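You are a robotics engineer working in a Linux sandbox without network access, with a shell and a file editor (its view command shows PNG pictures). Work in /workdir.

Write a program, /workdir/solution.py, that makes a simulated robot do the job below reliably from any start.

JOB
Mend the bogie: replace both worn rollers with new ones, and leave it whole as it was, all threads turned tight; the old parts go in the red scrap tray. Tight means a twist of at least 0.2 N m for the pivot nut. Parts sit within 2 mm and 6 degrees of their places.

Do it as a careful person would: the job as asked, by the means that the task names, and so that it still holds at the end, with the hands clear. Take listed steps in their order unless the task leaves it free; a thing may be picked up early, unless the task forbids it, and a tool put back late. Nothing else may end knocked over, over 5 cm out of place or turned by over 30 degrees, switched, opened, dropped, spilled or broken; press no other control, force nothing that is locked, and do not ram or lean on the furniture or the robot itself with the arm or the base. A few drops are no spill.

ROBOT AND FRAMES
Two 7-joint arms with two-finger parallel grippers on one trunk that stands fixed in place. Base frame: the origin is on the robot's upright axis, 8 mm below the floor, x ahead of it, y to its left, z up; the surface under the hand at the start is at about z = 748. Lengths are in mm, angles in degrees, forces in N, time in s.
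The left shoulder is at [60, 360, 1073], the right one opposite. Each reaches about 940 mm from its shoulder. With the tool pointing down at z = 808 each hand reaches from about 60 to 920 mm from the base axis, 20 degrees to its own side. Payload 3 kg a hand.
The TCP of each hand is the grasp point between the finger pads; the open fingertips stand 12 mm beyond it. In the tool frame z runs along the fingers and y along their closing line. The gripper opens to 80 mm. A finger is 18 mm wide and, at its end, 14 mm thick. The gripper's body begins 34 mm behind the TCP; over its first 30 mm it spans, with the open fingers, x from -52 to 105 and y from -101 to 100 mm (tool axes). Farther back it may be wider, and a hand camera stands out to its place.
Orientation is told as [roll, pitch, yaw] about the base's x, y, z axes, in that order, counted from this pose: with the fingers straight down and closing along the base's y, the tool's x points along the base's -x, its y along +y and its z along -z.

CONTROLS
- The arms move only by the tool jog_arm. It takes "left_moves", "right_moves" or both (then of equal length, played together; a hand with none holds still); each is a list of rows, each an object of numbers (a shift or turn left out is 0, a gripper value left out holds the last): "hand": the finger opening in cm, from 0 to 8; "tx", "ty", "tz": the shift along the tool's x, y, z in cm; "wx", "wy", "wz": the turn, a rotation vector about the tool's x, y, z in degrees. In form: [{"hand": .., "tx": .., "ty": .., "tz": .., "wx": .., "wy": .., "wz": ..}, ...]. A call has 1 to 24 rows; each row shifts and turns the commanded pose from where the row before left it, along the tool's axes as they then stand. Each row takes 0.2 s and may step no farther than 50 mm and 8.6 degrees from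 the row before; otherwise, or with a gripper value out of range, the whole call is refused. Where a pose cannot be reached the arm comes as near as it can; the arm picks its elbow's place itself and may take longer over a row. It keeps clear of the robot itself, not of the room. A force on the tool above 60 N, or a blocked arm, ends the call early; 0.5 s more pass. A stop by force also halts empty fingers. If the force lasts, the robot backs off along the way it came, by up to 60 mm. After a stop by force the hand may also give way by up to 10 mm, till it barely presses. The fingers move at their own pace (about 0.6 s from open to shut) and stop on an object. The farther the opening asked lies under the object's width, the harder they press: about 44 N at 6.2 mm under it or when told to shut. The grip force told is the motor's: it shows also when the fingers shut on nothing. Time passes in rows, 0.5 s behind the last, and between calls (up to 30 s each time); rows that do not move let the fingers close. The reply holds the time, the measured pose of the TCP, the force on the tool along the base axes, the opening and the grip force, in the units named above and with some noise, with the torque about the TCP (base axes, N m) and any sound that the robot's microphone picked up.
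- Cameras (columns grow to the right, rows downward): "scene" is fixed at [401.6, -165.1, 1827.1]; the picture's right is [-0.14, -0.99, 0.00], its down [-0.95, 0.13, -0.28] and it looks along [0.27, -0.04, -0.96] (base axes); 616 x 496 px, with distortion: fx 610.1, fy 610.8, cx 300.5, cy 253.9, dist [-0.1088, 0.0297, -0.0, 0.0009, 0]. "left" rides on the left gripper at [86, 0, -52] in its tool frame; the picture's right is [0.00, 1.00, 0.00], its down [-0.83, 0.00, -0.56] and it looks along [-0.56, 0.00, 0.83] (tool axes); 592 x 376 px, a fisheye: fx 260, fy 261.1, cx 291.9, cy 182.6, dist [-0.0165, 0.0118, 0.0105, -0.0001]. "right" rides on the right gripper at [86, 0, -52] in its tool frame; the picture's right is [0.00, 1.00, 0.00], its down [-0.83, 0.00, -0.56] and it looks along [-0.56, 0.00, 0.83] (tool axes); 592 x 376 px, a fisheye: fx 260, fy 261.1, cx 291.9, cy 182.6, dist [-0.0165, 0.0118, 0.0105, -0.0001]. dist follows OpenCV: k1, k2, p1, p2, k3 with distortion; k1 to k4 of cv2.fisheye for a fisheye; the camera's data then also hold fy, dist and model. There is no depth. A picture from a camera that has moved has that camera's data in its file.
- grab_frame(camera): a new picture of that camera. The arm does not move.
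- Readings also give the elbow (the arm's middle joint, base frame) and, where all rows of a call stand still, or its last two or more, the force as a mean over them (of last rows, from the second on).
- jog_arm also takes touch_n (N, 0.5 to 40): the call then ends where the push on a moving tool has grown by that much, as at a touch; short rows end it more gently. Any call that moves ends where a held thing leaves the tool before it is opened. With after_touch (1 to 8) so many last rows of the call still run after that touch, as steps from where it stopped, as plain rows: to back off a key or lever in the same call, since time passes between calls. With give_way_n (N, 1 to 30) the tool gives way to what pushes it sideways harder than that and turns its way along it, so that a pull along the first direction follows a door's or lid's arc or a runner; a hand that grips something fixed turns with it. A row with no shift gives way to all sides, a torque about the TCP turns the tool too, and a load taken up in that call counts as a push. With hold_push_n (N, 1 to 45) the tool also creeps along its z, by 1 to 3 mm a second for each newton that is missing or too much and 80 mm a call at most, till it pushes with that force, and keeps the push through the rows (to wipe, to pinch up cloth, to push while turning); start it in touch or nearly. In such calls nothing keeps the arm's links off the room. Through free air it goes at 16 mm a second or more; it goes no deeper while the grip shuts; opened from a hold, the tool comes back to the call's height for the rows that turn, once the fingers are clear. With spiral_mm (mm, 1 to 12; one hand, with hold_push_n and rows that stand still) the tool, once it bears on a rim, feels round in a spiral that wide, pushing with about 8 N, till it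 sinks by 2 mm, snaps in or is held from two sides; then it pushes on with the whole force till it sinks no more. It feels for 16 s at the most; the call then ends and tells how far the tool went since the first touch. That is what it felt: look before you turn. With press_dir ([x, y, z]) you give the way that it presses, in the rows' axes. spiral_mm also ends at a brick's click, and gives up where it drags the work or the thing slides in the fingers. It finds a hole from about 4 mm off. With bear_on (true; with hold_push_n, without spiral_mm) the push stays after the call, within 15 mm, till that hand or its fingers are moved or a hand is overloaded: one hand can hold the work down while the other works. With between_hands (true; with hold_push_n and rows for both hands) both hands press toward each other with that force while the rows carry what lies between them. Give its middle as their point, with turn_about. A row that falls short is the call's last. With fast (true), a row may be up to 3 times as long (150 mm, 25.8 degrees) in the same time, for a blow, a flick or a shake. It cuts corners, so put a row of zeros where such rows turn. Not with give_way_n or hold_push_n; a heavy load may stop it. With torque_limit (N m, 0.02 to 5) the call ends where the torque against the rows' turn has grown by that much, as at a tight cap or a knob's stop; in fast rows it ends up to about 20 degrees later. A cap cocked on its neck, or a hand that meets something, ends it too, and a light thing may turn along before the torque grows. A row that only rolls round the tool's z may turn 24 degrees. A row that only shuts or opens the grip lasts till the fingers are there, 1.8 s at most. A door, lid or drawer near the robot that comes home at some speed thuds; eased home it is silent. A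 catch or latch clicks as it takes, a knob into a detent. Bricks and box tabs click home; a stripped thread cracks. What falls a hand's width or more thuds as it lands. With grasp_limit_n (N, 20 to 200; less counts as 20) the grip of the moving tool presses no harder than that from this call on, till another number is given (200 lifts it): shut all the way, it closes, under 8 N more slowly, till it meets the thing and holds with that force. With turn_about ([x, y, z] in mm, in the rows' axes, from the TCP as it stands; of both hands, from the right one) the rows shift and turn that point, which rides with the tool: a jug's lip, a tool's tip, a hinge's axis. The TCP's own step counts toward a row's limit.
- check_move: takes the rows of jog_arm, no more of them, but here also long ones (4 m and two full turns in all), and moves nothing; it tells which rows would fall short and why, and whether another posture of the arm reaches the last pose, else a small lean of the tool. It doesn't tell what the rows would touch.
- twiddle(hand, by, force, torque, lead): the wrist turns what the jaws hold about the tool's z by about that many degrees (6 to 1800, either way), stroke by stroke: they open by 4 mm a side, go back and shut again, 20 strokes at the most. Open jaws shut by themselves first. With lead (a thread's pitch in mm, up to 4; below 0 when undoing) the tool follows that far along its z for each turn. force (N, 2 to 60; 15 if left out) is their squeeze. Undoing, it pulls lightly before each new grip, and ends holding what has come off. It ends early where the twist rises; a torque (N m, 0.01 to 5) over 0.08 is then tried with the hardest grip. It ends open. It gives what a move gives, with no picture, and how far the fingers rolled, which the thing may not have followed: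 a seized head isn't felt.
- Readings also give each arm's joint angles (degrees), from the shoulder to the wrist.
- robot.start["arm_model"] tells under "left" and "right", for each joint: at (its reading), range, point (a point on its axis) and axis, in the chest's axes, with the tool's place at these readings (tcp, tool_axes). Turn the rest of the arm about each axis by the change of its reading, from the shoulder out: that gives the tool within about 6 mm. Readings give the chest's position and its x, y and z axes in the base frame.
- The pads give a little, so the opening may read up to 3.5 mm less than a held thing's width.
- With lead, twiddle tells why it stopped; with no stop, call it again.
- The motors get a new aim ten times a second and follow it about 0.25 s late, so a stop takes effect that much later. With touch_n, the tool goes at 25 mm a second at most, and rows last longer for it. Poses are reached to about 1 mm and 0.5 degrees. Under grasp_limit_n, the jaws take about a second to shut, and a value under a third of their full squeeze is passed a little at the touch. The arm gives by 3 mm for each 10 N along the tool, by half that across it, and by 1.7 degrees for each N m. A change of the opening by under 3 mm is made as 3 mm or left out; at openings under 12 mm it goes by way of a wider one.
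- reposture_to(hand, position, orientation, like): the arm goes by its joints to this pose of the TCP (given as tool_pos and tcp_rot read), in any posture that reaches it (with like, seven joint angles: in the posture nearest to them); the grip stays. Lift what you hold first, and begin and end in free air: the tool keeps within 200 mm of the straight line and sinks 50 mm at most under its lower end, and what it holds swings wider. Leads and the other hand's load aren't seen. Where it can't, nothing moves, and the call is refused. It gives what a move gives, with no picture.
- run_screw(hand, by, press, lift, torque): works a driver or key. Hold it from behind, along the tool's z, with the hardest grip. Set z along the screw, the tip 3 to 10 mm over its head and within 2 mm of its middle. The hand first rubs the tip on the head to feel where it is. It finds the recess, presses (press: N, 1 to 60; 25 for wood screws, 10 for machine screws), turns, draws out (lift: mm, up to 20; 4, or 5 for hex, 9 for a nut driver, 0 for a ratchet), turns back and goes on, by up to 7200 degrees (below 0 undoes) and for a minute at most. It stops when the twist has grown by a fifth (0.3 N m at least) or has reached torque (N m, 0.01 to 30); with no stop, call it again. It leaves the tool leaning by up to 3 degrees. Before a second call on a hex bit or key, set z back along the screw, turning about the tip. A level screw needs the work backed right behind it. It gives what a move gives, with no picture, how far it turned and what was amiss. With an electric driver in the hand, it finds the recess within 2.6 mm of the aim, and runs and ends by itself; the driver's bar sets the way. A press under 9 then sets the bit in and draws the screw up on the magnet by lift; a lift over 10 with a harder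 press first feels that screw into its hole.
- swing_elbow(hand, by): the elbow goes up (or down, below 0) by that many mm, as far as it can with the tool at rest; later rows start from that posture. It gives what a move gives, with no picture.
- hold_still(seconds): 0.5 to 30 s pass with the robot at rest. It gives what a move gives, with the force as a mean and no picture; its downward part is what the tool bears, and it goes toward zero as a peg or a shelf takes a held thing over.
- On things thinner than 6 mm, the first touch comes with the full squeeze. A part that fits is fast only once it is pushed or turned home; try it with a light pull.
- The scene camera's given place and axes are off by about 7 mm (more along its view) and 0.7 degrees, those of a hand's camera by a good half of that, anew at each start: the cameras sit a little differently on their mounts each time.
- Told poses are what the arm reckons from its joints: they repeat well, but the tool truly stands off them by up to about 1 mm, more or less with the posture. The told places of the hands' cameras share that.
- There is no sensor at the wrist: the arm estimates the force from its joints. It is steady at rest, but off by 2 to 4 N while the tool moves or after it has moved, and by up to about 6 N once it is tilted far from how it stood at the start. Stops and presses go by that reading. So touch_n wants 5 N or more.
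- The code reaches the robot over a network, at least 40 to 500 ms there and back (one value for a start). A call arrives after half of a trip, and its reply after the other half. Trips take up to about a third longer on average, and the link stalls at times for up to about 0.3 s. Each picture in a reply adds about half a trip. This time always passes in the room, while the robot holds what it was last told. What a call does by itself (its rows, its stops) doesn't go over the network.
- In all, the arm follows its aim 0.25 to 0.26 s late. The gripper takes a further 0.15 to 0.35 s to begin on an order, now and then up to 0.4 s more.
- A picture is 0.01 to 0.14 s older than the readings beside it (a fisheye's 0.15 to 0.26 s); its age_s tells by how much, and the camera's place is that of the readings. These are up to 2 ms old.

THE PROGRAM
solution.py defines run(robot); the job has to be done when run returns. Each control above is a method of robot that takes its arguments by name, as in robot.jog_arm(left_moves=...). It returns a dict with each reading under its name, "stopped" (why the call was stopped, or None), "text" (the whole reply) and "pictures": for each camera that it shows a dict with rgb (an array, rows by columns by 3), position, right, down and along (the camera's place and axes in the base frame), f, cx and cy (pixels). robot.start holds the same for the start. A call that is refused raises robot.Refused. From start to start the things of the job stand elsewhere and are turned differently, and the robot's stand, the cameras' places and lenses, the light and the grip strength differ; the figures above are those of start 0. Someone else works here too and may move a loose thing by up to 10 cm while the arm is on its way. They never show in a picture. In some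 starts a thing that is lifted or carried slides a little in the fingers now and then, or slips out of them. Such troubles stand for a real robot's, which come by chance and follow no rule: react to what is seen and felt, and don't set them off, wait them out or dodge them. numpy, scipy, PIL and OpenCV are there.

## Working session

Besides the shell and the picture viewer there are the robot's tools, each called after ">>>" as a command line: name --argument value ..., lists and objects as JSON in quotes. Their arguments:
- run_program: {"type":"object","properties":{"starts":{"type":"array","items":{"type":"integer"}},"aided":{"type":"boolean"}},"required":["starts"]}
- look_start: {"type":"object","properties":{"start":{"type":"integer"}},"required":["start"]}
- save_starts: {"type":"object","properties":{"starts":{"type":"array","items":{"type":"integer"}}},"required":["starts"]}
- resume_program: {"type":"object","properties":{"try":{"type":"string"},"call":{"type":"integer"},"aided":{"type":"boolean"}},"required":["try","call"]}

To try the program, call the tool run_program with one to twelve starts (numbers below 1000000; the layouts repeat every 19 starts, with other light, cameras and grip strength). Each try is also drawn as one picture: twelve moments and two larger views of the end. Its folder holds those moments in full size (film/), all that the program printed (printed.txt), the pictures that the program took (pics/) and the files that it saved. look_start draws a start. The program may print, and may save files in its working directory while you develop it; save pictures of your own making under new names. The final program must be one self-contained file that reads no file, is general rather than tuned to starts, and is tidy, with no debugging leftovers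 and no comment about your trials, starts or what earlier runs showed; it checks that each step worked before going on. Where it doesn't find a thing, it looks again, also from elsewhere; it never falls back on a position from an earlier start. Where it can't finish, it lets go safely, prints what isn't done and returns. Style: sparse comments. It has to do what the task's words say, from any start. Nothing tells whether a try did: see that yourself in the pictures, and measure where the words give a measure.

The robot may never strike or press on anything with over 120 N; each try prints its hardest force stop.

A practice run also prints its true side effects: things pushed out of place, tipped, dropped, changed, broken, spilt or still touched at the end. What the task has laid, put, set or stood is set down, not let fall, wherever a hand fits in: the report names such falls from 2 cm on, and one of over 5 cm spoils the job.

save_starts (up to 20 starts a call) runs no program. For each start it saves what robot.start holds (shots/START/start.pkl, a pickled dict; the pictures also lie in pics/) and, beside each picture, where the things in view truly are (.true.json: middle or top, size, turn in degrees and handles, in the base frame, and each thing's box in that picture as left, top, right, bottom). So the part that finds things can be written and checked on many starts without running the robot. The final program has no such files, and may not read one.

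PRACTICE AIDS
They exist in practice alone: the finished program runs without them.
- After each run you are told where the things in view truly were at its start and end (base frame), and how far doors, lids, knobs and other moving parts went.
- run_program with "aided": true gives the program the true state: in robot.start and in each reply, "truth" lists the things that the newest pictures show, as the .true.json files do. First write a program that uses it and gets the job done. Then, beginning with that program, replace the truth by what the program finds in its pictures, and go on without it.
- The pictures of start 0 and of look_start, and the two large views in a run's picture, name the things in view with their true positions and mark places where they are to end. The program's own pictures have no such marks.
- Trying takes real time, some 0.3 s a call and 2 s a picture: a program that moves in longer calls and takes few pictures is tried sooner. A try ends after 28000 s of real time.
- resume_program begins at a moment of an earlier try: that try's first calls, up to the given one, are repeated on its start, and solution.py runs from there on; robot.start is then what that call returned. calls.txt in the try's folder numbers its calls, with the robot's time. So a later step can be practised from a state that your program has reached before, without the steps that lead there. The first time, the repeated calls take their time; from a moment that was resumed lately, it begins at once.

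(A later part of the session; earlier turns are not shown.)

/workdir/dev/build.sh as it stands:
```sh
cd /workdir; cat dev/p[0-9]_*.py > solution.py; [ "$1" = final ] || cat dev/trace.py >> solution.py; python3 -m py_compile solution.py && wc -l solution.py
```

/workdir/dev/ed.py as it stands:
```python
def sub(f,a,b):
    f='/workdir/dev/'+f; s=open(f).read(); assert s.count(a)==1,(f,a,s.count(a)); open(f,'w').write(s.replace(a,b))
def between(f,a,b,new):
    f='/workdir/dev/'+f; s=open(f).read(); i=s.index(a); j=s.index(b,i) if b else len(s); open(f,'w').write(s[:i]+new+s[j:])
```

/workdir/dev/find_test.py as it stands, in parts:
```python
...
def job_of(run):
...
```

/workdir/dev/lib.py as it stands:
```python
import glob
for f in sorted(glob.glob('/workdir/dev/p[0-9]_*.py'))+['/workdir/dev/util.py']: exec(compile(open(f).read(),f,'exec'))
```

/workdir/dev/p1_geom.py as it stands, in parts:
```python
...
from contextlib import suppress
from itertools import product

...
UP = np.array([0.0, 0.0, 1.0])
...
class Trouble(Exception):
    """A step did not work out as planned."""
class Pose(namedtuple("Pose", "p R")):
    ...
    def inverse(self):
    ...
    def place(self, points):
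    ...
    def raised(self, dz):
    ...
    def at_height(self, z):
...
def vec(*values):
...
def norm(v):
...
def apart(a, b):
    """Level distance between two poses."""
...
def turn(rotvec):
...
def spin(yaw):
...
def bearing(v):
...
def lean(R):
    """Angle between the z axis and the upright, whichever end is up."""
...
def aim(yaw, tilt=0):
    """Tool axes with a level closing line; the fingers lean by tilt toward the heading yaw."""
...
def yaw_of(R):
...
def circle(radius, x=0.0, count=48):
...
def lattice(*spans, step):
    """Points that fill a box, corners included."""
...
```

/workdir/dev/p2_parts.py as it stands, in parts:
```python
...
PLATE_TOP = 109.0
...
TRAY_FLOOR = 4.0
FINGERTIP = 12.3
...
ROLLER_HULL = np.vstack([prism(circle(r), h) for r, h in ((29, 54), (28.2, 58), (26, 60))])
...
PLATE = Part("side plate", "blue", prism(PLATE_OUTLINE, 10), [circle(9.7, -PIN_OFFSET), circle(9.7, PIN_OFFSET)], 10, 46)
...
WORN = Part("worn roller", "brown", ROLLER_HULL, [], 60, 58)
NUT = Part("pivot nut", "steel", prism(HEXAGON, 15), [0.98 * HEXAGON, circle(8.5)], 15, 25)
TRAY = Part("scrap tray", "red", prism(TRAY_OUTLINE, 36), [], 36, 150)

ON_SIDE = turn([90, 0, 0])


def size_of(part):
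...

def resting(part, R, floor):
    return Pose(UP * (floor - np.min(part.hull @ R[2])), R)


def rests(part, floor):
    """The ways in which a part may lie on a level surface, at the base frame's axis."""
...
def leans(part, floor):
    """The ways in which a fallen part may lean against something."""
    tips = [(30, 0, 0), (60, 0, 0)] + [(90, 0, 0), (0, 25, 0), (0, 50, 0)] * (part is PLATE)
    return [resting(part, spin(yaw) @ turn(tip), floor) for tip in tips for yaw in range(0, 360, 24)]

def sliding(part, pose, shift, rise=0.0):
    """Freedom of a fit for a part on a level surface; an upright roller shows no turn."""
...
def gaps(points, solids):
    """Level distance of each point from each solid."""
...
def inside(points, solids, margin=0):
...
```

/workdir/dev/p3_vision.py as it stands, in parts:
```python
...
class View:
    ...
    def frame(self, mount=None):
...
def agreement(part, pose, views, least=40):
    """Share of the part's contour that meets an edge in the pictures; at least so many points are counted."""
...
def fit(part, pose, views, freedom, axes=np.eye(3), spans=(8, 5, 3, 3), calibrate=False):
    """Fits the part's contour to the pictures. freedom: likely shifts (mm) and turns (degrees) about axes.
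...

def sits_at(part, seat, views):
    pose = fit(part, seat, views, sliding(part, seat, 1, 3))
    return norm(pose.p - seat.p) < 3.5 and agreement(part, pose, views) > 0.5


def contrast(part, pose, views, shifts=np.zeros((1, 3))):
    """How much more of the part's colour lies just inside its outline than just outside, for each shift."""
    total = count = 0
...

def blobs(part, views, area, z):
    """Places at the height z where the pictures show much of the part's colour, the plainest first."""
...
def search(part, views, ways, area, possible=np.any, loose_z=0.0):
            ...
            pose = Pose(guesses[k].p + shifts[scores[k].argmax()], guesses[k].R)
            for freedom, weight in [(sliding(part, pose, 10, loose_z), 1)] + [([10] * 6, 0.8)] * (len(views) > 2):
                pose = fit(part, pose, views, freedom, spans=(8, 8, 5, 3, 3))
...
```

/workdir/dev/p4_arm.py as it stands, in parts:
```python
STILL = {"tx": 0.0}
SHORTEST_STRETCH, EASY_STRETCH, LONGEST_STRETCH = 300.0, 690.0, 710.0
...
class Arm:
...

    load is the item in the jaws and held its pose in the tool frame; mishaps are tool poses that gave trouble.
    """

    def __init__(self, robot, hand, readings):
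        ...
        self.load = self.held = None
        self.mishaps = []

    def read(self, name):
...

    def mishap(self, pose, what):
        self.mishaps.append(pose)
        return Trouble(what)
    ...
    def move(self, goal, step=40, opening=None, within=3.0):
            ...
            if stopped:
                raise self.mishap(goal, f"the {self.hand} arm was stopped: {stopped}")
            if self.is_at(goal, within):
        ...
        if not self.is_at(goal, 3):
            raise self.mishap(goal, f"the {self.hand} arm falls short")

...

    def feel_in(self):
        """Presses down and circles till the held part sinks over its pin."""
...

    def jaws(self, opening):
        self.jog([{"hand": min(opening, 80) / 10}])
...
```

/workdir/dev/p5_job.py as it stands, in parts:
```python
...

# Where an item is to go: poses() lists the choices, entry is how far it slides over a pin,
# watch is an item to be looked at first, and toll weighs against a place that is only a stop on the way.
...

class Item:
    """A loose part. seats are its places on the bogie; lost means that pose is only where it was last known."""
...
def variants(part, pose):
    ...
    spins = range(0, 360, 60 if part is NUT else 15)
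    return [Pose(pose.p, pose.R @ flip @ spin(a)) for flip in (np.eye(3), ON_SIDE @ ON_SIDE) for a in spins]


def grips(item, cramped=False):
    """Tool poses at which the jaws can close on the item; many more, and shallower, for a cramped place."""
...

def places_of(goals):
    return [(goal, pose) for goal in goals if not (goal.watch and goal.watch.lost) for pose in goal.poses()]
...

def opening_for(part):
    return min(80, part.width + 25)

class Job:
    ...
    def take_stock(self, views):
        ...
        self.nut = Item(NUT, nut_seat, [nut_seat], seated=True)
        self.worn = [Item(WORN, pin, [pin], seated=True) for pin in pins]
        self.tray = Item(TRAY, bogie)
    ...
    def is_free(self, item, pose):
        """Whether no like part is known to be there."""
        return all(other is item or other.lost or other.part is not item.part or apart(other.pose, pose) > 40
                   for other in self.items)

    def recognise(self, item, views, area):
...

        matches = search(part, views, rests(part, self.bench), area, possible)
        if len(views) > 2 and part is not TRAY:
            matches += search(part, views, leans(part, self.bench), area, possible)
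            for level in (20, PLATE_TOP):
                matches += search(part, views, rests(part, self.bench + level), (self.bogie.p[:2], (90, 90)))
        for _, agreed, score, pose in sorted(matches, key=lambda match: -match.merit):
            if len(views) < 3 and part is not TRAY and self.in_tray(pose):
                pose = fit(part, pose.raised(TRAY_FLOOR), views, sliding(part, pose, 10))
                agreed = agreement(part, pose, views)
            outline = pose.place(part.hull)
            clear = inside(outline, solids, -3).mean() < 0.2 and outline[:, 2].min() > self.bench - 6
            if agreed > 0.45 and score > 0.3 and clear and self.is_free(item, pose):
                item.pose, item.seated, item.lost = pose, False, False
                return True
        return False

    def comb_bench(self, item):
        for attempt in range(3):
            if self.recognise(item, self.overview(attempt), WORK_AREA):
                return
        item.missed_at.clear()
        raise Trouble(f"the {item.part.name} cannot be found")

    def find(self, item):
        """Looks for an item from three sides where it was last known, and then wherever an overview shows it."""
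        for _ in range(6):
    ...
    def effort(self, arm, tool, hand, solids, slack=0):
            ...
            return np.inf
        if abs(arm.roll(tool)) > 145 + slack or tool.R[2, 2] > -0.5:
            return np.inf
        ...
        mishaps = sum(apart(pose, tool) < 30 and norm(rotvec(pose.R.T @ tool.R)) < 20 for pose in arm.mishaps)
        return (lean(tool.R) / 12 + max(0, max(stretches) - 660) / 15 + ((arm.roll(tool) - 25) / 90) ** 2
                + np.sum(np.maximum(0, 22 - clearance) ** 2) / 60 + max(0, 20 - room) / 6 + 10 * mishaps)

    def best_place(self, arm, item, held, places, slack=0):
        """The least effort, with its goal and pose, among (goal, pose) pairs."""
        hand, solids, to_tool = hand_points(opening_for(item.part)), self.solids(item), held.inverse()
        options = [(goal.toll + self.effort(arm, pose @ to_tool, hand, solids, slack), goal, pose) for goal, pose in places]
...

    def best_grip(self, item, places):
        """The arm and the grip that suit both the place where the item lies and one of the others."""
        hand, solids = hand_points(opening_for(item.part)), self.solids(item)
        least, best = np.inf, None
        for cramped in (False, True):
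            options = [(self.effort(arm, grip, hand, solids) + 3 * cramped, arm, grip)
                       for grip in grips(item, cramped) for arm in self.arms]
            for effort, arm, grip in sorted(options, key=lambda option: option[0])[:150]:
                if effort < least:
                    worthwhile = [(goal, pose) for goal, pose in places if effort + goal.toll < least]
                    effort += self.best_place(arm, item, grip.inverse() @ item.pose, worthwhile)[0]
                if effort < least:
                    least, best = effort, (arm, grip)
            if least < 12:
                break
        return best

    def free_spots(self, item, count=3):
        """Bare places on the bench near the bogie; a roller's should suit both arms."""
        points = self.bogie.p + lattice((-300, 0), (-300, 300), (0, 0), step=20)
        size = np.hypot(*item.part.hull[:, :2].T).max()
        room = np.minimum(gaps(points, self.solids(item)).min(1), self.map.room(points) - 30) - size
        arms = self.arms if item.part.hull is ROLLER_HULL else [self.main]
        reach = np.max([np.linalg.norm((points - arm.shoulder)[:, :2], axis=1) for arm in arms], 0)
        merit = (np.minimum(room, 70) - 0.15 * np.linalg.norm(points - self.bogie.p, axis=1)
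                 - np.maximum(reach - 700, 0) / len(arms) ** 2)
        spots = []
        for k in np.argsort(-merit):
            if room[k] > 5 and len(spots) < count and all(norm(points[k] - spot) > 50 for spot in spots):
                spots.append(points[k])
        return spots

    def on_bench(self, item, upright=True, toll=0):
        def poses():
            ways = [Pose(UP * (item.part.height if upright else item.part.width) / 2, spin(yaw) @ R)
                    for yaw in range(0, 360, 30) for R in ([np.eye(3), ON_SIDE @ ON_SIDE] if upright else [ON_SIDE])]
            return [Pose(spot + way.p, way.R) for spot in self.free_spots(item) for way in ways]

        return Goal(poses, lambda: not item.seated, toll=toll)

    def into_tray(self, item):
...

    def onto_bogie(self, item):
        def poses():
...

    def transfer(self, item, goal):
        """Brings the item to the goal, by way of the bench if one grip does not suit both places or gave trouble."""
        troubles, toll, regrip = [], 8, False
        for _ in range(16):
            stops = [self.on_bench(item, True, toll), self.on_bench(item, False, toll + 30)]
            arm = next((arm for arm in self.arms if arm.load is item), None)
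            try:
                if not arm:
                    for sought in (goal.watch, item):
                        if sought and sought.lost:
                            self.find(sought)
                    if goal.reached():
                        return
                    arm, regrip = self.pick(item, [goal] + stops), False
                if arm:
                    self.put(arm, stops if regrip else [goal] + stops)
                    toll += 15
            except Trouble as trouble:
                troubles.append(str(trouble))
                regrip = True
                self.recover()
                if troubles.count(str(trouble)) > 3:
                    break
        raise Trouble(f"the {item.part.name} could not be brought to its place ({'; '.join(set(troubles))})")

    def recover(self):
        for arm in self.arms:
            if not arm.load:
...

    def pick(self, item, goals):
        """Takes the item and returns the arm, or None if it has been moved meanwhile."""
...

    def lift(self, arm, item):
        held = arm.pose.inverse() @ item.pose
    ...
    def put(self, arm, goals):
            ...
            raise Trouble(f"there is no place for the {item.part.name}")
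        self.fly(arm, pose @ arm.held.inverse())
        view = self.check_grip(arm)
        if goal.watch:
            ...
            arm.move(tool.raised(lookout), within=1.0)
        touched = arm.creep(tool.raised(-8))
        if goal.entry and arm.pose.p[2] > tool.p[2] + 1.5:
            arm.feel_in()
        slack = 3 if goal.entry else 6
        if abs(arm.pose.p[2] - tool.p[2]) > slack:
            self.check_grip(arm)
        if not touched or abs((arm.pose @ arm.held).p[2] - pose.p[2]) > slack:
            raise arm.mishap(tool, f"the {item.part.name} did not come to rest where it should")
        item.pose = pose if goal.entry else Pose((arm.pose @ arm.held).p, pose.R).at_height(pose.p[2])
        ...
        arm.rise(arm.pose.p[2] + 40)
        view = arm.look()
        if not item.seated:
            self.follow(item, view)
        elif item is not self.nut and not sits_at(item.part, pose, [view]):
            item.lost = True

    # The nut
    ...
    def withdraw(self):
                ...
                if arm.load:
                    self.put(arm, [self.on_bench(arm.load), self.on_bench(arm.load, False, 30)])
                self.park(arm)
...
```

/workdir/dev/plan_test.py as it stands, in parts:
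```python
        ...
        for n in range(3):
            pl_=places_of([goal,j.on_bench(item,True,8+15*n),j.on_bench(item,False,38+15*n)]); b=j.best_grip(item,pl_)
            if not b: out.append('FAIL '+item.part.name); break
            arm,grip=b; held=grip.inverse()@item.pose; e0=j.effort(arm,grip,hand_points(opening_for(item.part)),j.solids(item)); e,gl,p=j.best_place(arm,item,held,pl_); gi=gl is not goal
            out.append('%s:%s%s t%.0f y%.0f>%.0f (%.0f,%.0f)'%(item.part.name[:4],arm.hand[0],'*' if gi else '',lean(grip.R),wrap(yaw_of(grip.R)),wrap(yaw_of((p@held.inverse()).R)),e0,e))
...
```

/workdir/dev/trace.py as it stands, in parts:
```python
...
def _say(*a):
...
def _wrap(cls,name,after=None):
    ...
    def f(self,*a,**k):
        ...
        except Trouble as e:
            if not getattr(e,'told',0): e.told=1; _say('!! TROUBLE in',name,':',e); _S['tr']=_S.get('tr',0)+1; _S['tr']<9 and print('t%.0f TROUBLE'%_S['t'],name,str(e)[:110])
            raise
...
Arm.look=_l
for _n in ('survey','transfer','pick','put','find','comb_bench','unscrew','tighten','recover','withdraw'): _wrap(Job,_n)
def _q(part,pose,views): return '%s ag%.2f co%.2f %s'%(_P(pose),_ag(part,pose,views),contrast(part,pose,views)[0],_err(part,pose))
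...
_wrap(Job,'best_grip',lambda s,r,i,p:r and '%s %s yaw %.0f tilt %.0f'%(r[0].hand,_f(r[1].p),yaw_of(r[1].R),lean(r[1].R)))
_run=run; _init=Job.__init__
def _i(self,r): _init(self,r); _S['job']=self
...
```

```bash
cd /workdir; mkdir -p dev/bak2; cp dev/p[0-9]_*.py dev/bak2/; cat > /tmp/e.py <<'EOF'
import sys; sys.path.insert(0,'/workdir/dev')
from ed import *
sub('p2_parts.py','''ON_SIDE = turn([90, 0, 0])
''','''ON_SIDE = turn([90, 0, 0])
UPSIDE_DOWN = turn([180, 0, 0])
''')
sub('p2_parts.py','''def resting(part, R, floor):''','''def righted(part, pose):
    """The same pose to the eye, with z upward and, for a tipped roller or nut, with x level."""
    R = pose.R if pose.R[2, 2] >= 0 else pose.R @ UPSIDE_DOWN
    if part is not PLATE and lean(R) >= 45:
        R = spin(bearing(R[:, 2]) + 90) @ turn([lean(R), 0, 0])
    return Pose(pose.p, R)


def resting(part, R, floor):''')
between('p3_vision.py','def sits_at(','def contrast(','')
sub('p3_vision.py','''def blobs(''','''def sits_at(part, seat, views):
    pose = fit(part, seat, views, sliding(part, seat, 1, 3))
    coloured = part is NUT or contrast(part, pose, views)[0] > 0.28
    return coloured and norm(pose.p - seat.p) < 3.5 and agreement(part, pose, views) > 0.5


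def blobs(''')
# arm
sub('p4_arm.py','''    load is the item in the jaws and held its pose in the tool frame; mishaps are tool poses that gave trouble.
''','''    load is the item in the jaws and held its pose in the tool frame. target is the tool pose that the arm is
    working toward, and mishaps are the targets that gave trouble.
''')
sub('p4_arm.py','''        self.mishaps = []
''','''        self.target, self.mishaps = self.home, []
''')
sub('p4_arm.py','''    def mishap(self, pose, what):
        self.mishaps.append(pose)''','''    def mishap(self, what):
        self.mishaps.append(self.target)''')
sub('p4_arm.py','self.mishap(goal, f"the {self.hand} arm was','self.mishap(f"the {self.hand} arm was')
sub('p4_arm.py','self.mishap(goal, f"the {self.hand} arm falls','self.mishap(f"the {self.hand} arm falls')
between('p4_arm.py','    def feel_in(','    def jaws(','''    def bear_down(self, rows, force, **options):
        return self.jog(rows, hold_push_n=force, press_dir=(self.pose.R.T @ -UP).tolist(), **options)

''')
# job
between('p5_job.py','# Where an item is to go','class Item','''# Where an item is to go: poses() lists the choices, entry is how far it slides over a pin, watch is an item to be
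# looked at first, toll weighs against a mere stop on the way, and hover is the room left for the fingers under it.
Goal = namedtuple("Goal", "poses reached entry watch toll hover", defaults=(0, None, 0, 0))


''')
sub('p5_job.py','for flip in (np.eye(3), ON_SIDE @ ON_SIDE) for a in spins]','for flip in (np.eye(3), UPSIDE_DOWN) for a in spins]')
between('p5_job.py','def grips(','def places_of(','''def finger_depth(tilt):
    return FINGERTIP * np.cos(np.radians(tilt)) + 10 * abs(np.sin(np.radians(tilt)))


def standing_grips(part, cramped):
    if part.hull is ROLLER_HULL:
        yaws = range(0, 360, 5 if cramped else 15)
        tilts = range(-54, 43, 3) if cramped else (0, 10, 18, 25, 32, -25, -35, -48)
        return [Pose(UP * (23 if cramped else 18), aim(yaw, tilt)) for yaw in yaws for tilt in tilts]
    if part is PLATE:
        yaws, spots = (0, 180), [(x, 1.2) for x in ((0, -25, 25) if cramped else (0,))]
    else:
        yaws, spots = range(0, 360, 30 if cramped else 60), [(0, 2)] + [(0, 6)] * cramped
    return [Pose(vec(x, 0, gap + finger_depth(tilt) - part.height / 2), aim(yaw, tilt))
            for x, gap in spots for yaw in yaws for tilt in (range(-30, 31, 15) if cramped else (0,))]


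def lying_grips(part, cramped):
    """Grips in axes with x along the hole and z up."""
    if part is NUT:
        ways = [Pose(vec(-tilt / 15, 0, max(4, finger_depth(tilt) - 11)), aim(0, tilt)) for tilt in (-48, 0, 27)]
    else:
        ways = [Pose(vec(-np.clip(tilt / 2, -15, 15), 0, 2), aim(0, tilt)) for tilt in (-55, -40, -20, 0, 20, 35)]
    if cramped:
        rolls = (0,) if part is NUT else (0, -15, 15, -30, 30)
        ways = [Pose(np.zeros(3), turn([roll, 0, 0])) @ way for way in ways for roll in rolls]
        ways += [Pose(UP * 0.3 * part.width, aim(90, tilt)) for tilt in range(-40, 31, 10)]
    return [Pose(np.zeros(3), spin(yaw)) @ way for way in ways for yaw in (0, 180)]


def grips(item, cramped=False):
    """Tool poses at which the jaws can close on the item; many more, and shallower, for a cramped place."""
    pose = righted(item.part, item.pose)
    if lean(pose.R) < 45:
        return [pose @ grip for grip in standing_grips(item.part, cramped)]
    if item.part is PLATE:
        return []
    return [Pose(pose.p, pose.R[:, [2, 0, 1]]) @ grip for grip in lying_grips(item.part, cramped)]


def presses(item):
    """Tool poses at which the shut fingers bear on top of the item."""
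    part, (p, R) = item.part, item.pose
    top = np.max(part.hull[np.abs(part.hull[:, 0]) < 30] @ R[2])
    return [Pose(p + R[:, 0] * x + UP * (top + finger_depth(tilt)), aim(yaw, tilt))
            for x in ((0, -25, 25) if part is PLATE else (0,)) for yaw in range(0, 360, 15) for tilt in (0, 20, -20)]


''')
sub('p5_job.py','''def opening_for(part):
    return min(80, part.width + 25)''','''def opening_for(part, cramped=False):
    return min(80, part.width + (12 if cramped else 25))''')
sub('p5_job.py','Item(WORN, pin, [pin], seated=True)','Item(WORN, pin, pins, seated=True)')
sub('p5_job.py','''        """Whether no like part is known to be there."""
        return all(other is item or other.lost or other.part is not item.part or apart(other.pose, pose) > 40
                   for other in self.items)''','''        """Whether no part of the same shape is known to be there."""
        return all(apart(other.pose, pose) > 40 for other in self.items
                   if other is not item and not other.lost and other.part.hull is item.part.hull)''')
sub('p5_job.py','''        if abs(arm.roll(tool)) > 145 + slack or tool.R[2, 2] > -0.5:''','''        if abs(arm.roll(tool)) > 145 + slack or tool.R[2, 2] > -0.5 or abs(tool.R[2, 1]) > 0.55:''')
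sub('p5_job.py','''        return (lean(tool.R) / 12 + max(0, max(stretches) - 660) / 15 + ((arm.roll(tool) - 25) / 90) ** 2
                + np.sum(np.maximum(0, 22 - clearance) ** 2) / 60 + max(0, 20 - room) / 6 + 10 * mishaps)''',
'''        posture = lean(tool.R) / 12 + 6 * abs(tool.R[2, 1]) + ((arm.roll(tool) - 25) / 90) ** 2
        squeeze = np.sum(np.maximum(0, 22 - clearance) ** 2) / 60 + max(0, 20 - room) / 6
        return posture + squeeze + max(0, max(stretches) - 660) / 15 + 10 * mishaps''')
between('p5_job.py','    def best_grip(','    def onto_bogie(','''    def best_grip(self, item, places):
        """The arm, grip and opening that suit both the place where the item lies and one of the others."""
        solids, least, best = self.solids(item), np.inf, None
        for cramped in (False, True):
            opening = opening_for(item.part, cramped)
            hand = hand_points(opening)
            options = [(self.effort(arm, grip, hand, solids) + 3 * cramped, arm, grip)
                       for grip in grips(item, cramped) for arm in self.arms]
            for effort, arm, grip in sorted(options, key=lambda option: option[0])[:150]:
                if effort < least:
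                    worthwhile = [(goal, pose) for goal, pose in places if effort + goal.toll < least]
                    effort += self.best_place(arm, item, grip.inverse() @ item.pose, worthwhile)[0]
                if effort < least:
                    least, best = effort, (arm, grip, opening)
            if least < 12:
                break
        return best

    def best_drag(self, item):
        """The arm, the press and the shift that slide the item to a more open place."""
        outline, solids, hand = item.pose.place(item.part.hull), self.solids(item), hand_points(0)
        walls = [s for s in solids if s[-1] > outline[:, 2].min() + 3]
        snags, room = inside(outline, walls, -1).sum(), min(0, self.map.room(outline).min() - 5)

        def passable(shift):
            return inside(outline + shift, walls, -2).sum() <= snags and self.map.room(outline + shift).min() >= room

        shifts = [shift for heading in circle(1, count=24)
                  for shift in takewhile(passable, np.outer(range(5, 150, 5), heading))]
        shifts = np.array([np.zeros(3)] + [shift for shift in shifts if norm(shift) > 22])
        gains = self.appeal(item, item.pose.p + shifts, walls)[0]
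        starts = [(self.effort(arm, press, hand, solids), arm, press) for press in presses(item) for arm in self.arms]
        starts = sorted(starts, key=lambda start: start[0])[:12]
        for k in takewhile(bool, np.argsort(-gains)):
            options = [(effort + max(self.effort(arm, Pose(press.p + shifts[k] * share, press.R), hand, solids)
                                     for share in np.linspace(0.1, 1, 7)), arm, press) for effort, arm, press in starts]
            effort, arm, press = min(options, key=lambda option: option[0])
            if effort < np.inf:
                return arm, press, shifts[k]
        return None

    def appeal(self, item, points, solids):
        """How well each point of the bench suits the item, and the room there; a roller's should suit both arms."""
        room = np.minimum(gaps(points, solids).min(1), self.map.room(points) - 30) - size_of(item.part)
        arms = self.arms if item.part.hull is ROLLER_HULL else [self.main]
        reach = np.max([np.linalg.norm((points - arm.shoulder)[:, :2], axis=1) for arm in arms], 0)
        distance = np.linalg.norm((points - self.bogie.p)[:, :2], axis=1)
        return np.minimum(room, 70) - 0.15 * distance - np.maximum(reach - 700, 0) / len(arms) ** 2, room

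    def free_spots(self, item, count=3):
        points = self.bogie.p + lattice((-300, 0), (-300, 300), (0, 0), step=20)
        merit, room = self.appeal(item, points, self.solids(item))
        spots = []
        for k in np.argsort(-merit):
            if room[k] > 5 and len(spots) < count and all(norm(points[k] - spot) > 50 for spot in spots):
                spots.append(points[k])
        return spots

    def on_bench(self, item, tips=(0, 180), toll=0, hover=0):
        def poses():
            ways = [resting(item.part, spin(yaw) @ turn([tip, 0, 0]), hover) for yaw in range(0, 360, 30) for tip in tips]
            return [Pose(spot + way.p, way.R) for spot in self.free_spots(item) for way in ways]

        def reached():
            return lean(item.pose.R) < 5 and item.pose.p[2] < self.bench + item.part.height / 2 + 3

        return Goal(poses, reached, toll=toll, hover=hover)

    def stops(self, item, toll=0):
        """Ways to set the item down for a new grip, the handiest first."""
        stops = [self.on_bench(item, toll=toll)]
        if item.part.hull is not ROLLER_HULL:
            stops.append(self.on_bench(item, (0, 15, 165, 180), toll + 10, hover=7))
        if item.part is not PLATE:
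            stops.append(self.on_bench(item, (90,), toll + 40))
        return stops

    def into_tray(self, item):
        def poses():
            z = TRAY_FLOOR + (WORN.height - TRAY.height) / 2
            grid = [*product((-52, 52), (0, -25, 25)), *product((-63, 63), (-38, 38))]
            spots = [self.tray.pose @ Pose(vec(x, y, z), np.eye(3)) for x, y in grid]
            others = [other.pose for other in self.items if other is not item and other is not self.tray]
            room = [min(apart(spot, other) for other in others) for spot in spots]
            spots = [spot for spot, r in zip(spots, room) if r >= min(90, max(room))][:6:2]
            return [pose for spot in spots for pose in variants(WORN, spot)]

        def reached():
            return self.in_tray(item.pose, 25) and item.pose.p[2] < self.bench + TRAY_FLOOR + 38

        return Goal(poses, reached, watch=self.tray)

''')
between('p5_job.py','    def transfer(','    def recover(','''    def transfer(self, item, goal):
        """Brings the item to the goal, by way of the bench if one grip does not suit both places or gave trouble."""
        troubles, toll, regrip = [], 8, False
        for _ in range(24):
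            stops = self.stops(item, toll)
            arm = next((arm for arm in self.arms if arm.load is item), None)
            try:
                if not arm:
                    for sought in (goal.watch, item):
                        if sought and sought.lost:
                            self.find(sought)
                    if goal.reached():
                        return
                    regrip = item.part is not WORN and lean(item.pose.R) > 5
                    arm = self.pick(item, stops if regrip else [goal] + stops)
                if arm:
                    self.put(arm, stops if regrip else [goal] + stops)
                    toll += 15
            except Trouble as trouble:
                troubles.append(str(trouble))
                regrip = True
                self.recover()
                if troubles.count(str(trouble)) > 4:
                    break
        raise Trouble(f"the {item.part.name} could not be brought to its place ({'; '.join(set(troubles))})")

''')
between('p5_job.py','    def pick(','    def lift(','''    def approach(self, arm, item, tool, opening):
        """Goes to just above a tool pose at the item, keeping an eye on it; returns that pose, or None if it moved."""
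        arm.target, relative = tool, item.pose.inverse() @ tool
        if not item.seated:
            back = (self.cruise - tool.p[2]) / tool.R[2, 2] * (lean(tool.R) < 40)
            lookout = Pose(tool.p + tool.R[:, 2] * back, tool.R).at_height(self.cruise)
            self.travel(arm, arm.within_reach(lookout, LONGEST_STRETCH), 80)
            if not self.follow(item, arm.look()):
                return None
        self.travel(arm, above(item.pose @ relative, 55), opening or 80, within=1.9)
        if not item.seated and not self.follow(item, arm.look()):
            return None
        tool = item.pose @ relative
        arm.move(above(tool, 42), opening=opening, within=1.5)
        return tool

    def pick(self, item, goals):
        """Takes the item and returns the arm, or None if the item has moved instead."""
        if item is self.nut and item.seated:
            return self.unscrew()
        part, item.pose = item.part, righted(item.part, item.pose)
        plan = self.best_grip(item, places_of(goals))
        if not plan:
            return self.drag(item)
        arm, grip, opening = plan
        grip = self.approach(arm, item, grip, opening)
        if not grip:
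            return None
        if arm.creep(grip) and arm.pose.p[2] > grip.p[2] + 2.5:
            item.lost = not item.seated
            raise arm.mishap(f"the fingers touched something on the way to the {part.name}")
        if not item.seated and part is not NUT and not self.follow(item, arm.look()):
            return None
        arm.jaws(0)
        if not -0.18 * part.width < arm.opening - part.width < 5:
            arm.jaws(opening)
            item.lost = True
            raise arm.mishap(f"the jaws did not close on the {part.name}")
        self.lift(arm, item)
        return arm

    def drag(self, item):
        """Slides an item that cannot be gripped where it lies, with the shut fingers on top of it."""
        plan = None if item.seated else self.best_drag(item)
        if not plan:
            item.lost = True
            raise Trouble(f"no hand can get at the {item.part.name}")
        arm, press, shift = plan
        press = self.approach(arm, item, press, 0)
        if press:
            item.lost = True
            arm.jaws(0)
            if not arm.creep(press.raised(-14), touch=6):
                raise arm.mishap(f"the {item.part.name} cannot be felt")
            arm.bear_down([STILL] * 2 + arm.rows(Pose(arm.pose.p + shift, arm.pose.R), 7), 8)
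            arm.rise(arm.pose.p[2] + 30, 10)

''')
sub('p5_job.py','''def places_of(''','''def above(tool, distance):
    """The tool pose drawn back upward, square to its closing line."""
    way = UP - tool.R[:, 1] * tool.R[2, 1]
    return Pose(tool.p + way * distance / norm(way), tool.R)


def places_of(''')
sub('p5_job.py','''        self.fly(arm, pose @ arm.held.inverse())
''','''        arm.target = pose @ arm.held.inverse()
        self.fly(arm, arm.target)
''')
sub('p5_job.py','arm.feel_in()','arm.bear_down([STILL] * 4, 12, spiral_mm=5)')
sub('p5_job.py','''        touched = arm.creep(tool.raised(-8))''','''        touched = arm.creep(tool.raised(-8 - goal.hover))''')
sub('p5_job.py','''slack = 3 if goal.entry else 6
''','''slack = 3 if goal.entry else 6 + goal.hover
''')
sub('p5_job.py','''arm.mishap(tool, f"the {item.part.name} did not''','''arm.mishap(f"the {item.part.name} did not''')
sub('p5_job.py','''        view = arm.look()
        if not item.seated:
            self.follow(item, view)
        elif item is not self.nut and not sits_at(item.part, pose, [view]):
            item.lost = True
''','''        if goal.hover:
            item.lost = True
        elif not item.seated:
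            self.follow(item, arm.look())
        elif item is not self.nut:
            item.lost = not sits_at(item.part, pose, [arm.look()])
''')
sub('p5_job.py','self.put(arm, [self.on_bench(arm.load), self.on_bench(arm.load, False, 30)])','self.put(arm, self.stops(arm.load))')
sub('p1_geom.py','from itertools import product','from itertools import product, takewhile')
sub('plan_test.py',"[goal,j.on_bench(item,True,8+15*n),j.on_bench(item,False,38+15*n)]","[goal]+j.stops(item,8+15*n)")
sub('plan_test.py',"arm,grip=b;","arm,grip,op=b;")
sub('plan_test.py',"hand_points(opening_for(item.part))","hand_points(op)")
sub('trace.py',"for _n in ('survey',","for _n in ('drag','survey',")
sub('trace.py',"_run=run;","_wrap(Job,'best_drag',lambda s,r,i:r and '%s %s yaw %.0f tilt %.0f by %s'%(r[0].hand,_f(r[1].p),yaw_of(r[1].R),lean(r[1].R),_f(r[2],0)))\n_run=run;")
EOF
python3 /tmp/e.py && sh dev/build.sh && (python3 dev/find_test.py 0 nut > /tmp/f0 & python3 dev/find_test.py 1 nut > /tmp/f1; wait; cat /tmp/f0 /tmp/f1)
```

```text
1462 solution.py
0 #16 pivo d68  err [ 0  0 -1] lean 90/90 z12 ag0.82 co0.50 9s
12 #15 pivo d266  err [ 5 -5  5] lean 90/0 z12 ag0.72 co0.70 9s
16 #16 pivo d1065  err [  365 -1041   740] lean 0/0 z7 ag0.49 co0.41 9s
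3 #16 pivo d147  err [-1  0 -2] lean 23/0 z6 ag0.77 co0.49 9s
6 #16 pivo dNone  err None lean 0/None z7 ag0.77 co0.45 9s
8 #15 pivo d461  err [ 203 -375  765] lean 90/0 z32 ag0.61 co0.36 8s
1 #16 pivo d217  err [266  19  -4] lean 0/90 z7 ag0.66 co0.62 9s
14 #15 pivo dNone  err None lean 0/None z8 ag0.87 co0.64 9s
2 #16 pivo d1427  err [1281 -723  740] lean 30/90 z13 ag0.67 co0.57 9s
5 #15 pivo d190  err [1 0 0] lean 0/0 z7 ag0.63 co0.38 9s
7 #16 pivo d1158  err [1038 -677  740] lean 30/90 z13 ag0.70 co0.48 8s
9 #15 pivo d241  err [-2  2 -2] lean 90/90 z12 ag0.80 co0.53 7s
```

```bash
cd /workdir; cat > dev/t.py <<'EOF'
import sys; sys.path.insert(0,'dev')
from find_test import *
ims=[]
for run in sorted(glob.glob('runs/017_*')):
    j,ps,M=job_of(run)
    for n in sorted(int(re.findall(r'items(\d+)',f)[0]) for f in glob.glob(run+'/items*.pkl'))[:1]:
        L=pickle.load(open(run+'/items%d.pkl'%n,'rb'))
        for i,(nm,pose,lost,seated,me) in zip(j.items,L):
            i.pose=Pose(*pose); i.lost=lost; i.seated=seated
            if me: item=i
        V=[mkview(p,M) for p in ps[n-4:n-1]]; spot=item.pose
        ok=j.recognise(item,V,(spot.p[:2],(250,250)))
        print(run,j.bogie.inverse().place(item.pose.p).round(),j.map.room(item.pose.p))
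        for v in V: ims.append(label(crop(draw(v,[],3),v,item.pose.p,130,130,3),run[14:]))
sheet(ims,9)
EOF
python3 dev/t.py
```

```text
runs/017_start0 [-75.  83.  12.] 230.0
runs/017_start1 [ 66. -46.   8.] 95.0
runs/017_start12 [120. 293.  12.] 20.0
runs/017_start14 [ -9. 108.   7.] 205.0
runs/017_start16 [-64.  46.   8.] 258.94014752448106
runs/017_start2 [ 58. -44.  13.] 80.0
runs/017_start3 [-123.  162.    6.] 145.0
runs/017_start5 [-45. 249.   7.] 60.82762530298219
runs/017_start6 [-37. 153.   7.] 158.90248582070706
runs/017_start7 [-56. -44.  13.] 152.0690632574555
runs/017_start8 [ 1. 35. 32.] 215.870331449229
runs/017_start9 [111. 241.  12.] 70.0
```

View /workdir/v/a.png

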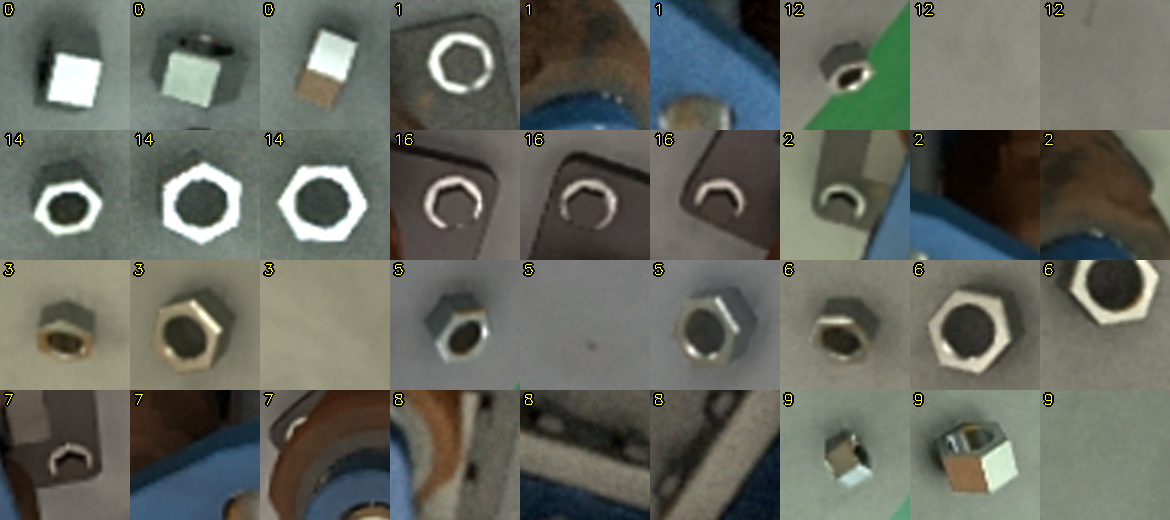

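```bash
cd /workdir; cat > /tmp/e.py <<'EOF'
import sys; sys.path.insert(0,'/workdir/dev')
from ed import *
sub('p3_vision.py','''            for freedom, weight in [(sliding(part, pose, 10, loose_z), 1)] + [([10] * 6, 0.8)] * (len(views) > 2):''',
'''            askew = sliding(part, pose, 10, 10) if part in (NUT, TRAY) else [10] * 6
            for freedom, weight in [(sliding(part, pose, 10, loose_z), 1)] + [(askew, 0.8)] * (len(views) > 2):'''.replace('part in (NUT, TRAY)','part is NUT'))
sub('p2_parts.py','''    tips = [(30, 0, 0), (60, 0, 0)] + [(90, 0, 0), (0, 25, 0), (0, 50, 0)] * (part is PLATE)''','''    tips = [(30, 0, 0), (60, 0, 0)] + [(90, 0, 0), (0, 25, 0), (0, 50, 0)] * (part is PLATE)''')
between('p5_job.py','        matches = search(part, views, rests(part, self.bench), area, possible)','    def comb_bench','''        matches = search(part, views, rests(part, self.bench), area, possible)
        if len(views) > 2 and part is not TRAY:
            if part is not NUT:
                matches += search(part, views, leans(part, self.bench), area, possible)
            for level in (25, PLATE_TOP):
                matches += search(part, views, rests(part, self.bench + level), (self.bogie.p[:2], (90, 90)))
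        for _, agreed, score, pose in sorted(matches, key=lambda match: -match.merit):
            if len(views) < 3 and part is not TRAY and self.in_tray(pose):
                pose = fit(part, pose.raised(TRAY_FLOOR), views, sliding(part, pose, 10))
                agreed = agreement(part, pose, views)
            if agreed > 0.45 and score > 0.3 and self.has_room(part, pose, solids) and self.is_free(item, pose):
                item.pose, item.seated, item.lost = righted(part, pose), False, False
                if part is PLATE and item.pose.R[:, 0] @ self.bogie.R[:, 0] < 0:
                    item.pose = Pose(pose.p, item.pose.R @ spin(180))
                return True
        return False

    def has_room(self, part, pose, solids):
        outline = pose.place(part.hull)
        underside = outline[:, 2].min()
        if part is NUT and inside(pose.at_height(underside + 4).p[None], solids, 6)[0]:
            return False
        return inside(outline, solids, -3).mean() < 0.2 and underside > self.bench - 6

''')
EOF
python3 /tmp/e.py && sh dev/build.sh && (python3 dev/find_test.py 0 > /tmp/f0 & python3 dev/find_test.py 1 > /tmp/f1; wait; grep -h pivo /tmp/f0 /tmp/f1;  grep -h -c NONE /tmp/f0 /tmp/f1)
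cat > dev/grip_test.py <<'EOF'
import sys; sys.path.insert(0,'dev')
from find_test import *
J={}
for run,n,L in pickle.load(open('dev/found%s.pkl'%sys.argv[1],'rb')):
    if run not in J: J={run:job_of(run)[0]}
    j=J[run]
    for i,(pose,lost,seated,me) in zip(j.items,L):
        i.pose=Pose(*pose); i.lost=lost; i.seated=seated
        if me: item=i
    q=j.bogie.inverse()@item.pose; s='%s #%d %s %s l%.0f y%.0f:'%(run[14:],n,item.part.name[:4],q.p.round().astype(int),lean(q.R),bearing(q.R[:,0])); t0=time.time()
    if item.part is WORN and j.into_tray(item).reached(): continue
    for k in range(4):
        pl=places_of(j.stops(item)); b=j.best_grip(item,pl)
        if b:
            arm,grip,op=b; held=grip.inverse()@item.pose; e,g,p=j.best_place(arm,item,held,pl); e0=j.effort(arm,grip,hand_points(op),j.solids(item))
            s+=' G%s(%.0f,%.0f)>l%.0f'%(arm.hand[0]+'c'*(op<opening_for(item.part)),e0,e-g.toll,lean(p.R)); item.pose=p
            if lean(p.R)<20: break
        else:
            d=j.best_drag(item)
            if not d: s+=' STUCK'; break
            s+=' D%s'%(j.bogie.R.T@d[2])[:2].round().astype(int); R=item.pose.R if item.part is not PLATE else spin(bearing(item.pose.R[:,0]))
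            item.pose=Pose(item.pose.p+d[2],R).at_height(resting(item.part,R,j.bench).p[2])
    print(s,'%.0fs'%(time.time()-t0),flush=True)
EOF
```

```text
1471 solution.py
0 #16 pivo d68  err [ 0  0 -1] lean 90/90 z12 ag0.82 co0.50 6s
12 #15 pivo d266  err [ 5 -5  5] lean 90/0 z12 ag0.72 co0.70 5s
16 #16 pivo d1065  err [ 380 -983  770] lean 90/0 z37 ag0.53 co0.30 6s
3 #16 pivo d147  err [-1  1 -1] lean 0/0 z7 ag0.60 co0.48 6s
6 #16 pivo dNone  err None lean 0/None z7 ag0.77 co0.45 6s
8 #15 pivo d461  err [ 199 -387  770] lean 90/0 z37 ag0.48 co0.34 6s
1 #16 pivo d217  err [-1  2  1] lean 90/90 z12 ag0.72 co0.37 5s
14 #15 pivo dNone  err None lean 0/None z8 ag0.87 co0.64 5s
2 #16 pivo d1427  err [1279 -748  764] lean 90/90 z37 ag0.46 co0.52 5s
5 #15 pivo d190  err [1 0 0] lean 0/0 z7 ag0.63 co0.38 6s
7 #16 pivo d1158  err [1038 -638  764] lean 90/90 z37 ag0.54 co0.49 5s
9 #15 pivo d241  err [-2  2 -2] lean 90/90 z12 ag0.80 co0.53 5s
5
3
```

```bash
cd /workdir; cat > /tmp/e.py <<'EOF'
import sys; sys.path.insert(0,'/workdir/dev')
from ed import *
sub('p5_job.py','''            if agreed > 0.45 and score > 0.3 and self.has_room''','''            enough = 0.62 if part is NUT and pose.p[2] > self.bench + 20 else 0.45
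            if agreed > enough and score > 0.3 and self.has_room''')
EOF
python3 /tmp/e.py; python3 dev/grip_test.py 0 > /tmp/g0 & python3 dev/grip_test.py 1 > /tmp/g1; wait; cat /tmp/g0 /tmp/g1; grep -h NONE /tmp/f0 /tmp/f1
```

```text
0 #16 pivo [-75  83  12] l90 y2: Gr(8,4)>l15 0s
0 #20 side [65 88 22] l90 y-34: D[-25  -3] D[-79 103] Gr(0,0)>l0 0s
0 #24 worn [ -93 -191   29] l90 y93: Grc(12,3)>l90 Gr(8,6)>l0 0s
12 #15 pivo [120 293  12] l90 y146: Gl(9,2)>l15 0s
12 #19 side [63 97  5] l0 y-3: D[74 67] Gr(0,0)>l0 0s
12 #27 worn [-237  -67   29] l90 y86: Gr(9,0)>l90 Gl(4,5)>l0 0s
12 #34 new  [241 -50  28] l90 y82: Glc(7,5)>l0 0s
16 #16 pivo [-5 36 37] l90 y-16: STUCK 3s
16 #20 side [-38 256   5] l0 y-26: Gr(10,0)>l0 0s
16 #36 new  [-229  105   29] l90 y-159: Gr(10,6)>l0 0s
16 #43 new  [48  0 68] l0 y-0: Gr(2,0)>l0 0s
3 #16 pivo [-122  162    7] l0 y-101: Gr(0,0)>l0 0s
3 #20 side [ 90 -68  10] l16 y61: D[ 75 106] Gl(0,0)>l0 0s
3 #28 worn [330 199  30] l0 y-95: Gl(0,0)>l0 0s
3 #43 new  [48  0 68] l0 y0: Gl(1,1)>l0 0s
6 #16 pivo [-37 153   7] l0 y-53: Gr(0,0)>l0 0s
6 #20 side [-49 114   5] l0 y45: Gl(3,0)>l0 0s
6 #35 new  [48  0 68] l0 y-0: Gl(1,1)>l0 0s
6 #42 new  [-158  179   30] l0 y-94: Gr(0,0)>l0 0s
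8 #15 pivo [-11  38  37] l90 y-101: STUCK 3s
8 #19 side [-16 168   5] l0 y-39: Gr(2,0)>l0 0s
8 #23 worn [-104  -30   34] l78 y90: Gr(11,0)>l90 Gl(6,3)>l0 0s
8 #34 new  [48  0 68] l0 y0: Gr(2,0)>l0 0s
8 #41 new  [210 -25  29] l90 y116: Gl(3,5)>l0 0s
1 #16 pivo [ 72 221  12] l90 y-146: Gl(9,2)>l15 0s
1 #20 side [-48  87   5] l0 y12: D[ 7 80] Gl(0,0)>l0 0s
1 #42 new  [48  0 68] l0 y-0: Gl(1,1)>l0 0s
14 #15 pivo [ -9 108   7] l0 y-76: Grc(2,0)>l0 0s
14 #19 side [-141  108    5] l0 y-37: Grc(2,0)>l0 0s
2 #16 pivo [ 32 -44  37] l90 y-1: STUCK 0s
2 #20 side [ 27 154   5] l0 y-21: Gr(0,0)>l0 0s
2 #28 worn [-98  46  29] l90 y1: Gr(14,5)>l0 0s
2 #35 new  [174 -14  30] l0 y-84: Gl(2,1)>l0 0s
2 #42 new  [248 175  30] l0 y-84: Gl(0,0)>l0 0s
5 #15 pivo [-45 249   7] l0 y-63: Gl(8,0)>l0 0s
5 #19 side [43 71 12] l19 y-6: D[ 53 102] Gr(0,0)>l0 0s
5 #23 worn [ -98 -101   29] l90 y-89: Grc(8,3)>l90 Glc(10,3)>l0 0s
5 #27 worn [-125  -51   29] l90 y3: Gr(4,0)>l90 Gl(4,5)>l0 0s
5 #43 new  [  6 204  34] l84 y57: Gl(3,5)>l0 0s
7 #16 pivo [-17 -46  37] l90 y-4: STUCK 1s
7 #20 side [ 14 117   5] l0 y-36: Grc(2,1)>l0 0s
9 #15 pivo [111 241  12] l90 y55: Gr(21,5)>l15 0s
9 #19 side [-12 103   5] l0 y16: D[-37  65] Gr(1,0)>l0 0s
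9 #27 worn [-161   87   30] l0 y-90: Gr(1,0)>l0 0s
9 #34 new  [48  0 68] l0 y0: Gr(2,0)>l0 0s
9 #41 new  [  6 211  29] l90 y4: Gr(7,7)>l0 0s
0 #28 worn d311 NONE 1s
0 #36 new  d149 NONE 1s
0 #46 new  d313 NONE 1s
12 #41 new  d707 NONE 2s
3 #35 new  d252 NONE 3s
1 #28 worn d994 NONE 1s
1 #35 new  d195 NONE 1s
5 #34 new  d554 NONE 2s
```

```bash
cd /workdir; cat > dev/dropper.py <<'EOF'

# ---- development: forced drops
_rng=np.random.default_rng(); _D={'n':0}
_jog=Arm.jog
def _dj(self,rows,**o):
    j=_S['job']
    if self.load and not o and len(rows)>2 and _D['n']<DROPS_MAX:
        ks=[k for k in range(min(len(rows)-1,21)) if _rng.random()<DROP_P.get(self.load.part.name[:3],0)]
        if ks:
            k=ks[0]; rows=[dict(r) for r in rows[:k+2]]; rows[k]['hand']=min(8,self.opening/10+1.0); _D['n']+=1
            self.call('jog_arm',**{self.hand+'_moves':rows})
            s='## DROP %s %s'%(self.load.part.name,_f(j.bogie.inverse().place((self.pose@self.held).p),0)); _say(s)
            return _jog(self,[{'hand':0}])
    return _jog(self,rows,**o)
Arm.jog=_dj
EOF
cat > dev/bdrop.sh <<'EOF'
cd /workdir; sh dev/build.sh; echo "DROPS_MAX=$1; DROP_P=dict(piv=$2,sid=$3,wor=$4,new=$5)" >> solution.py; cat dev/dropper.py >> solution.py
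EOF
sed -i "s/_S\['tr'\]<9 and print/'slipped out' not in str(e)[:32] and _S['tr']<12 and print/" dev/trace.py
sh dev/bdrop.sh 4 0.01 0.02 0.012 0.02
```

```text
1472 solution.py
```

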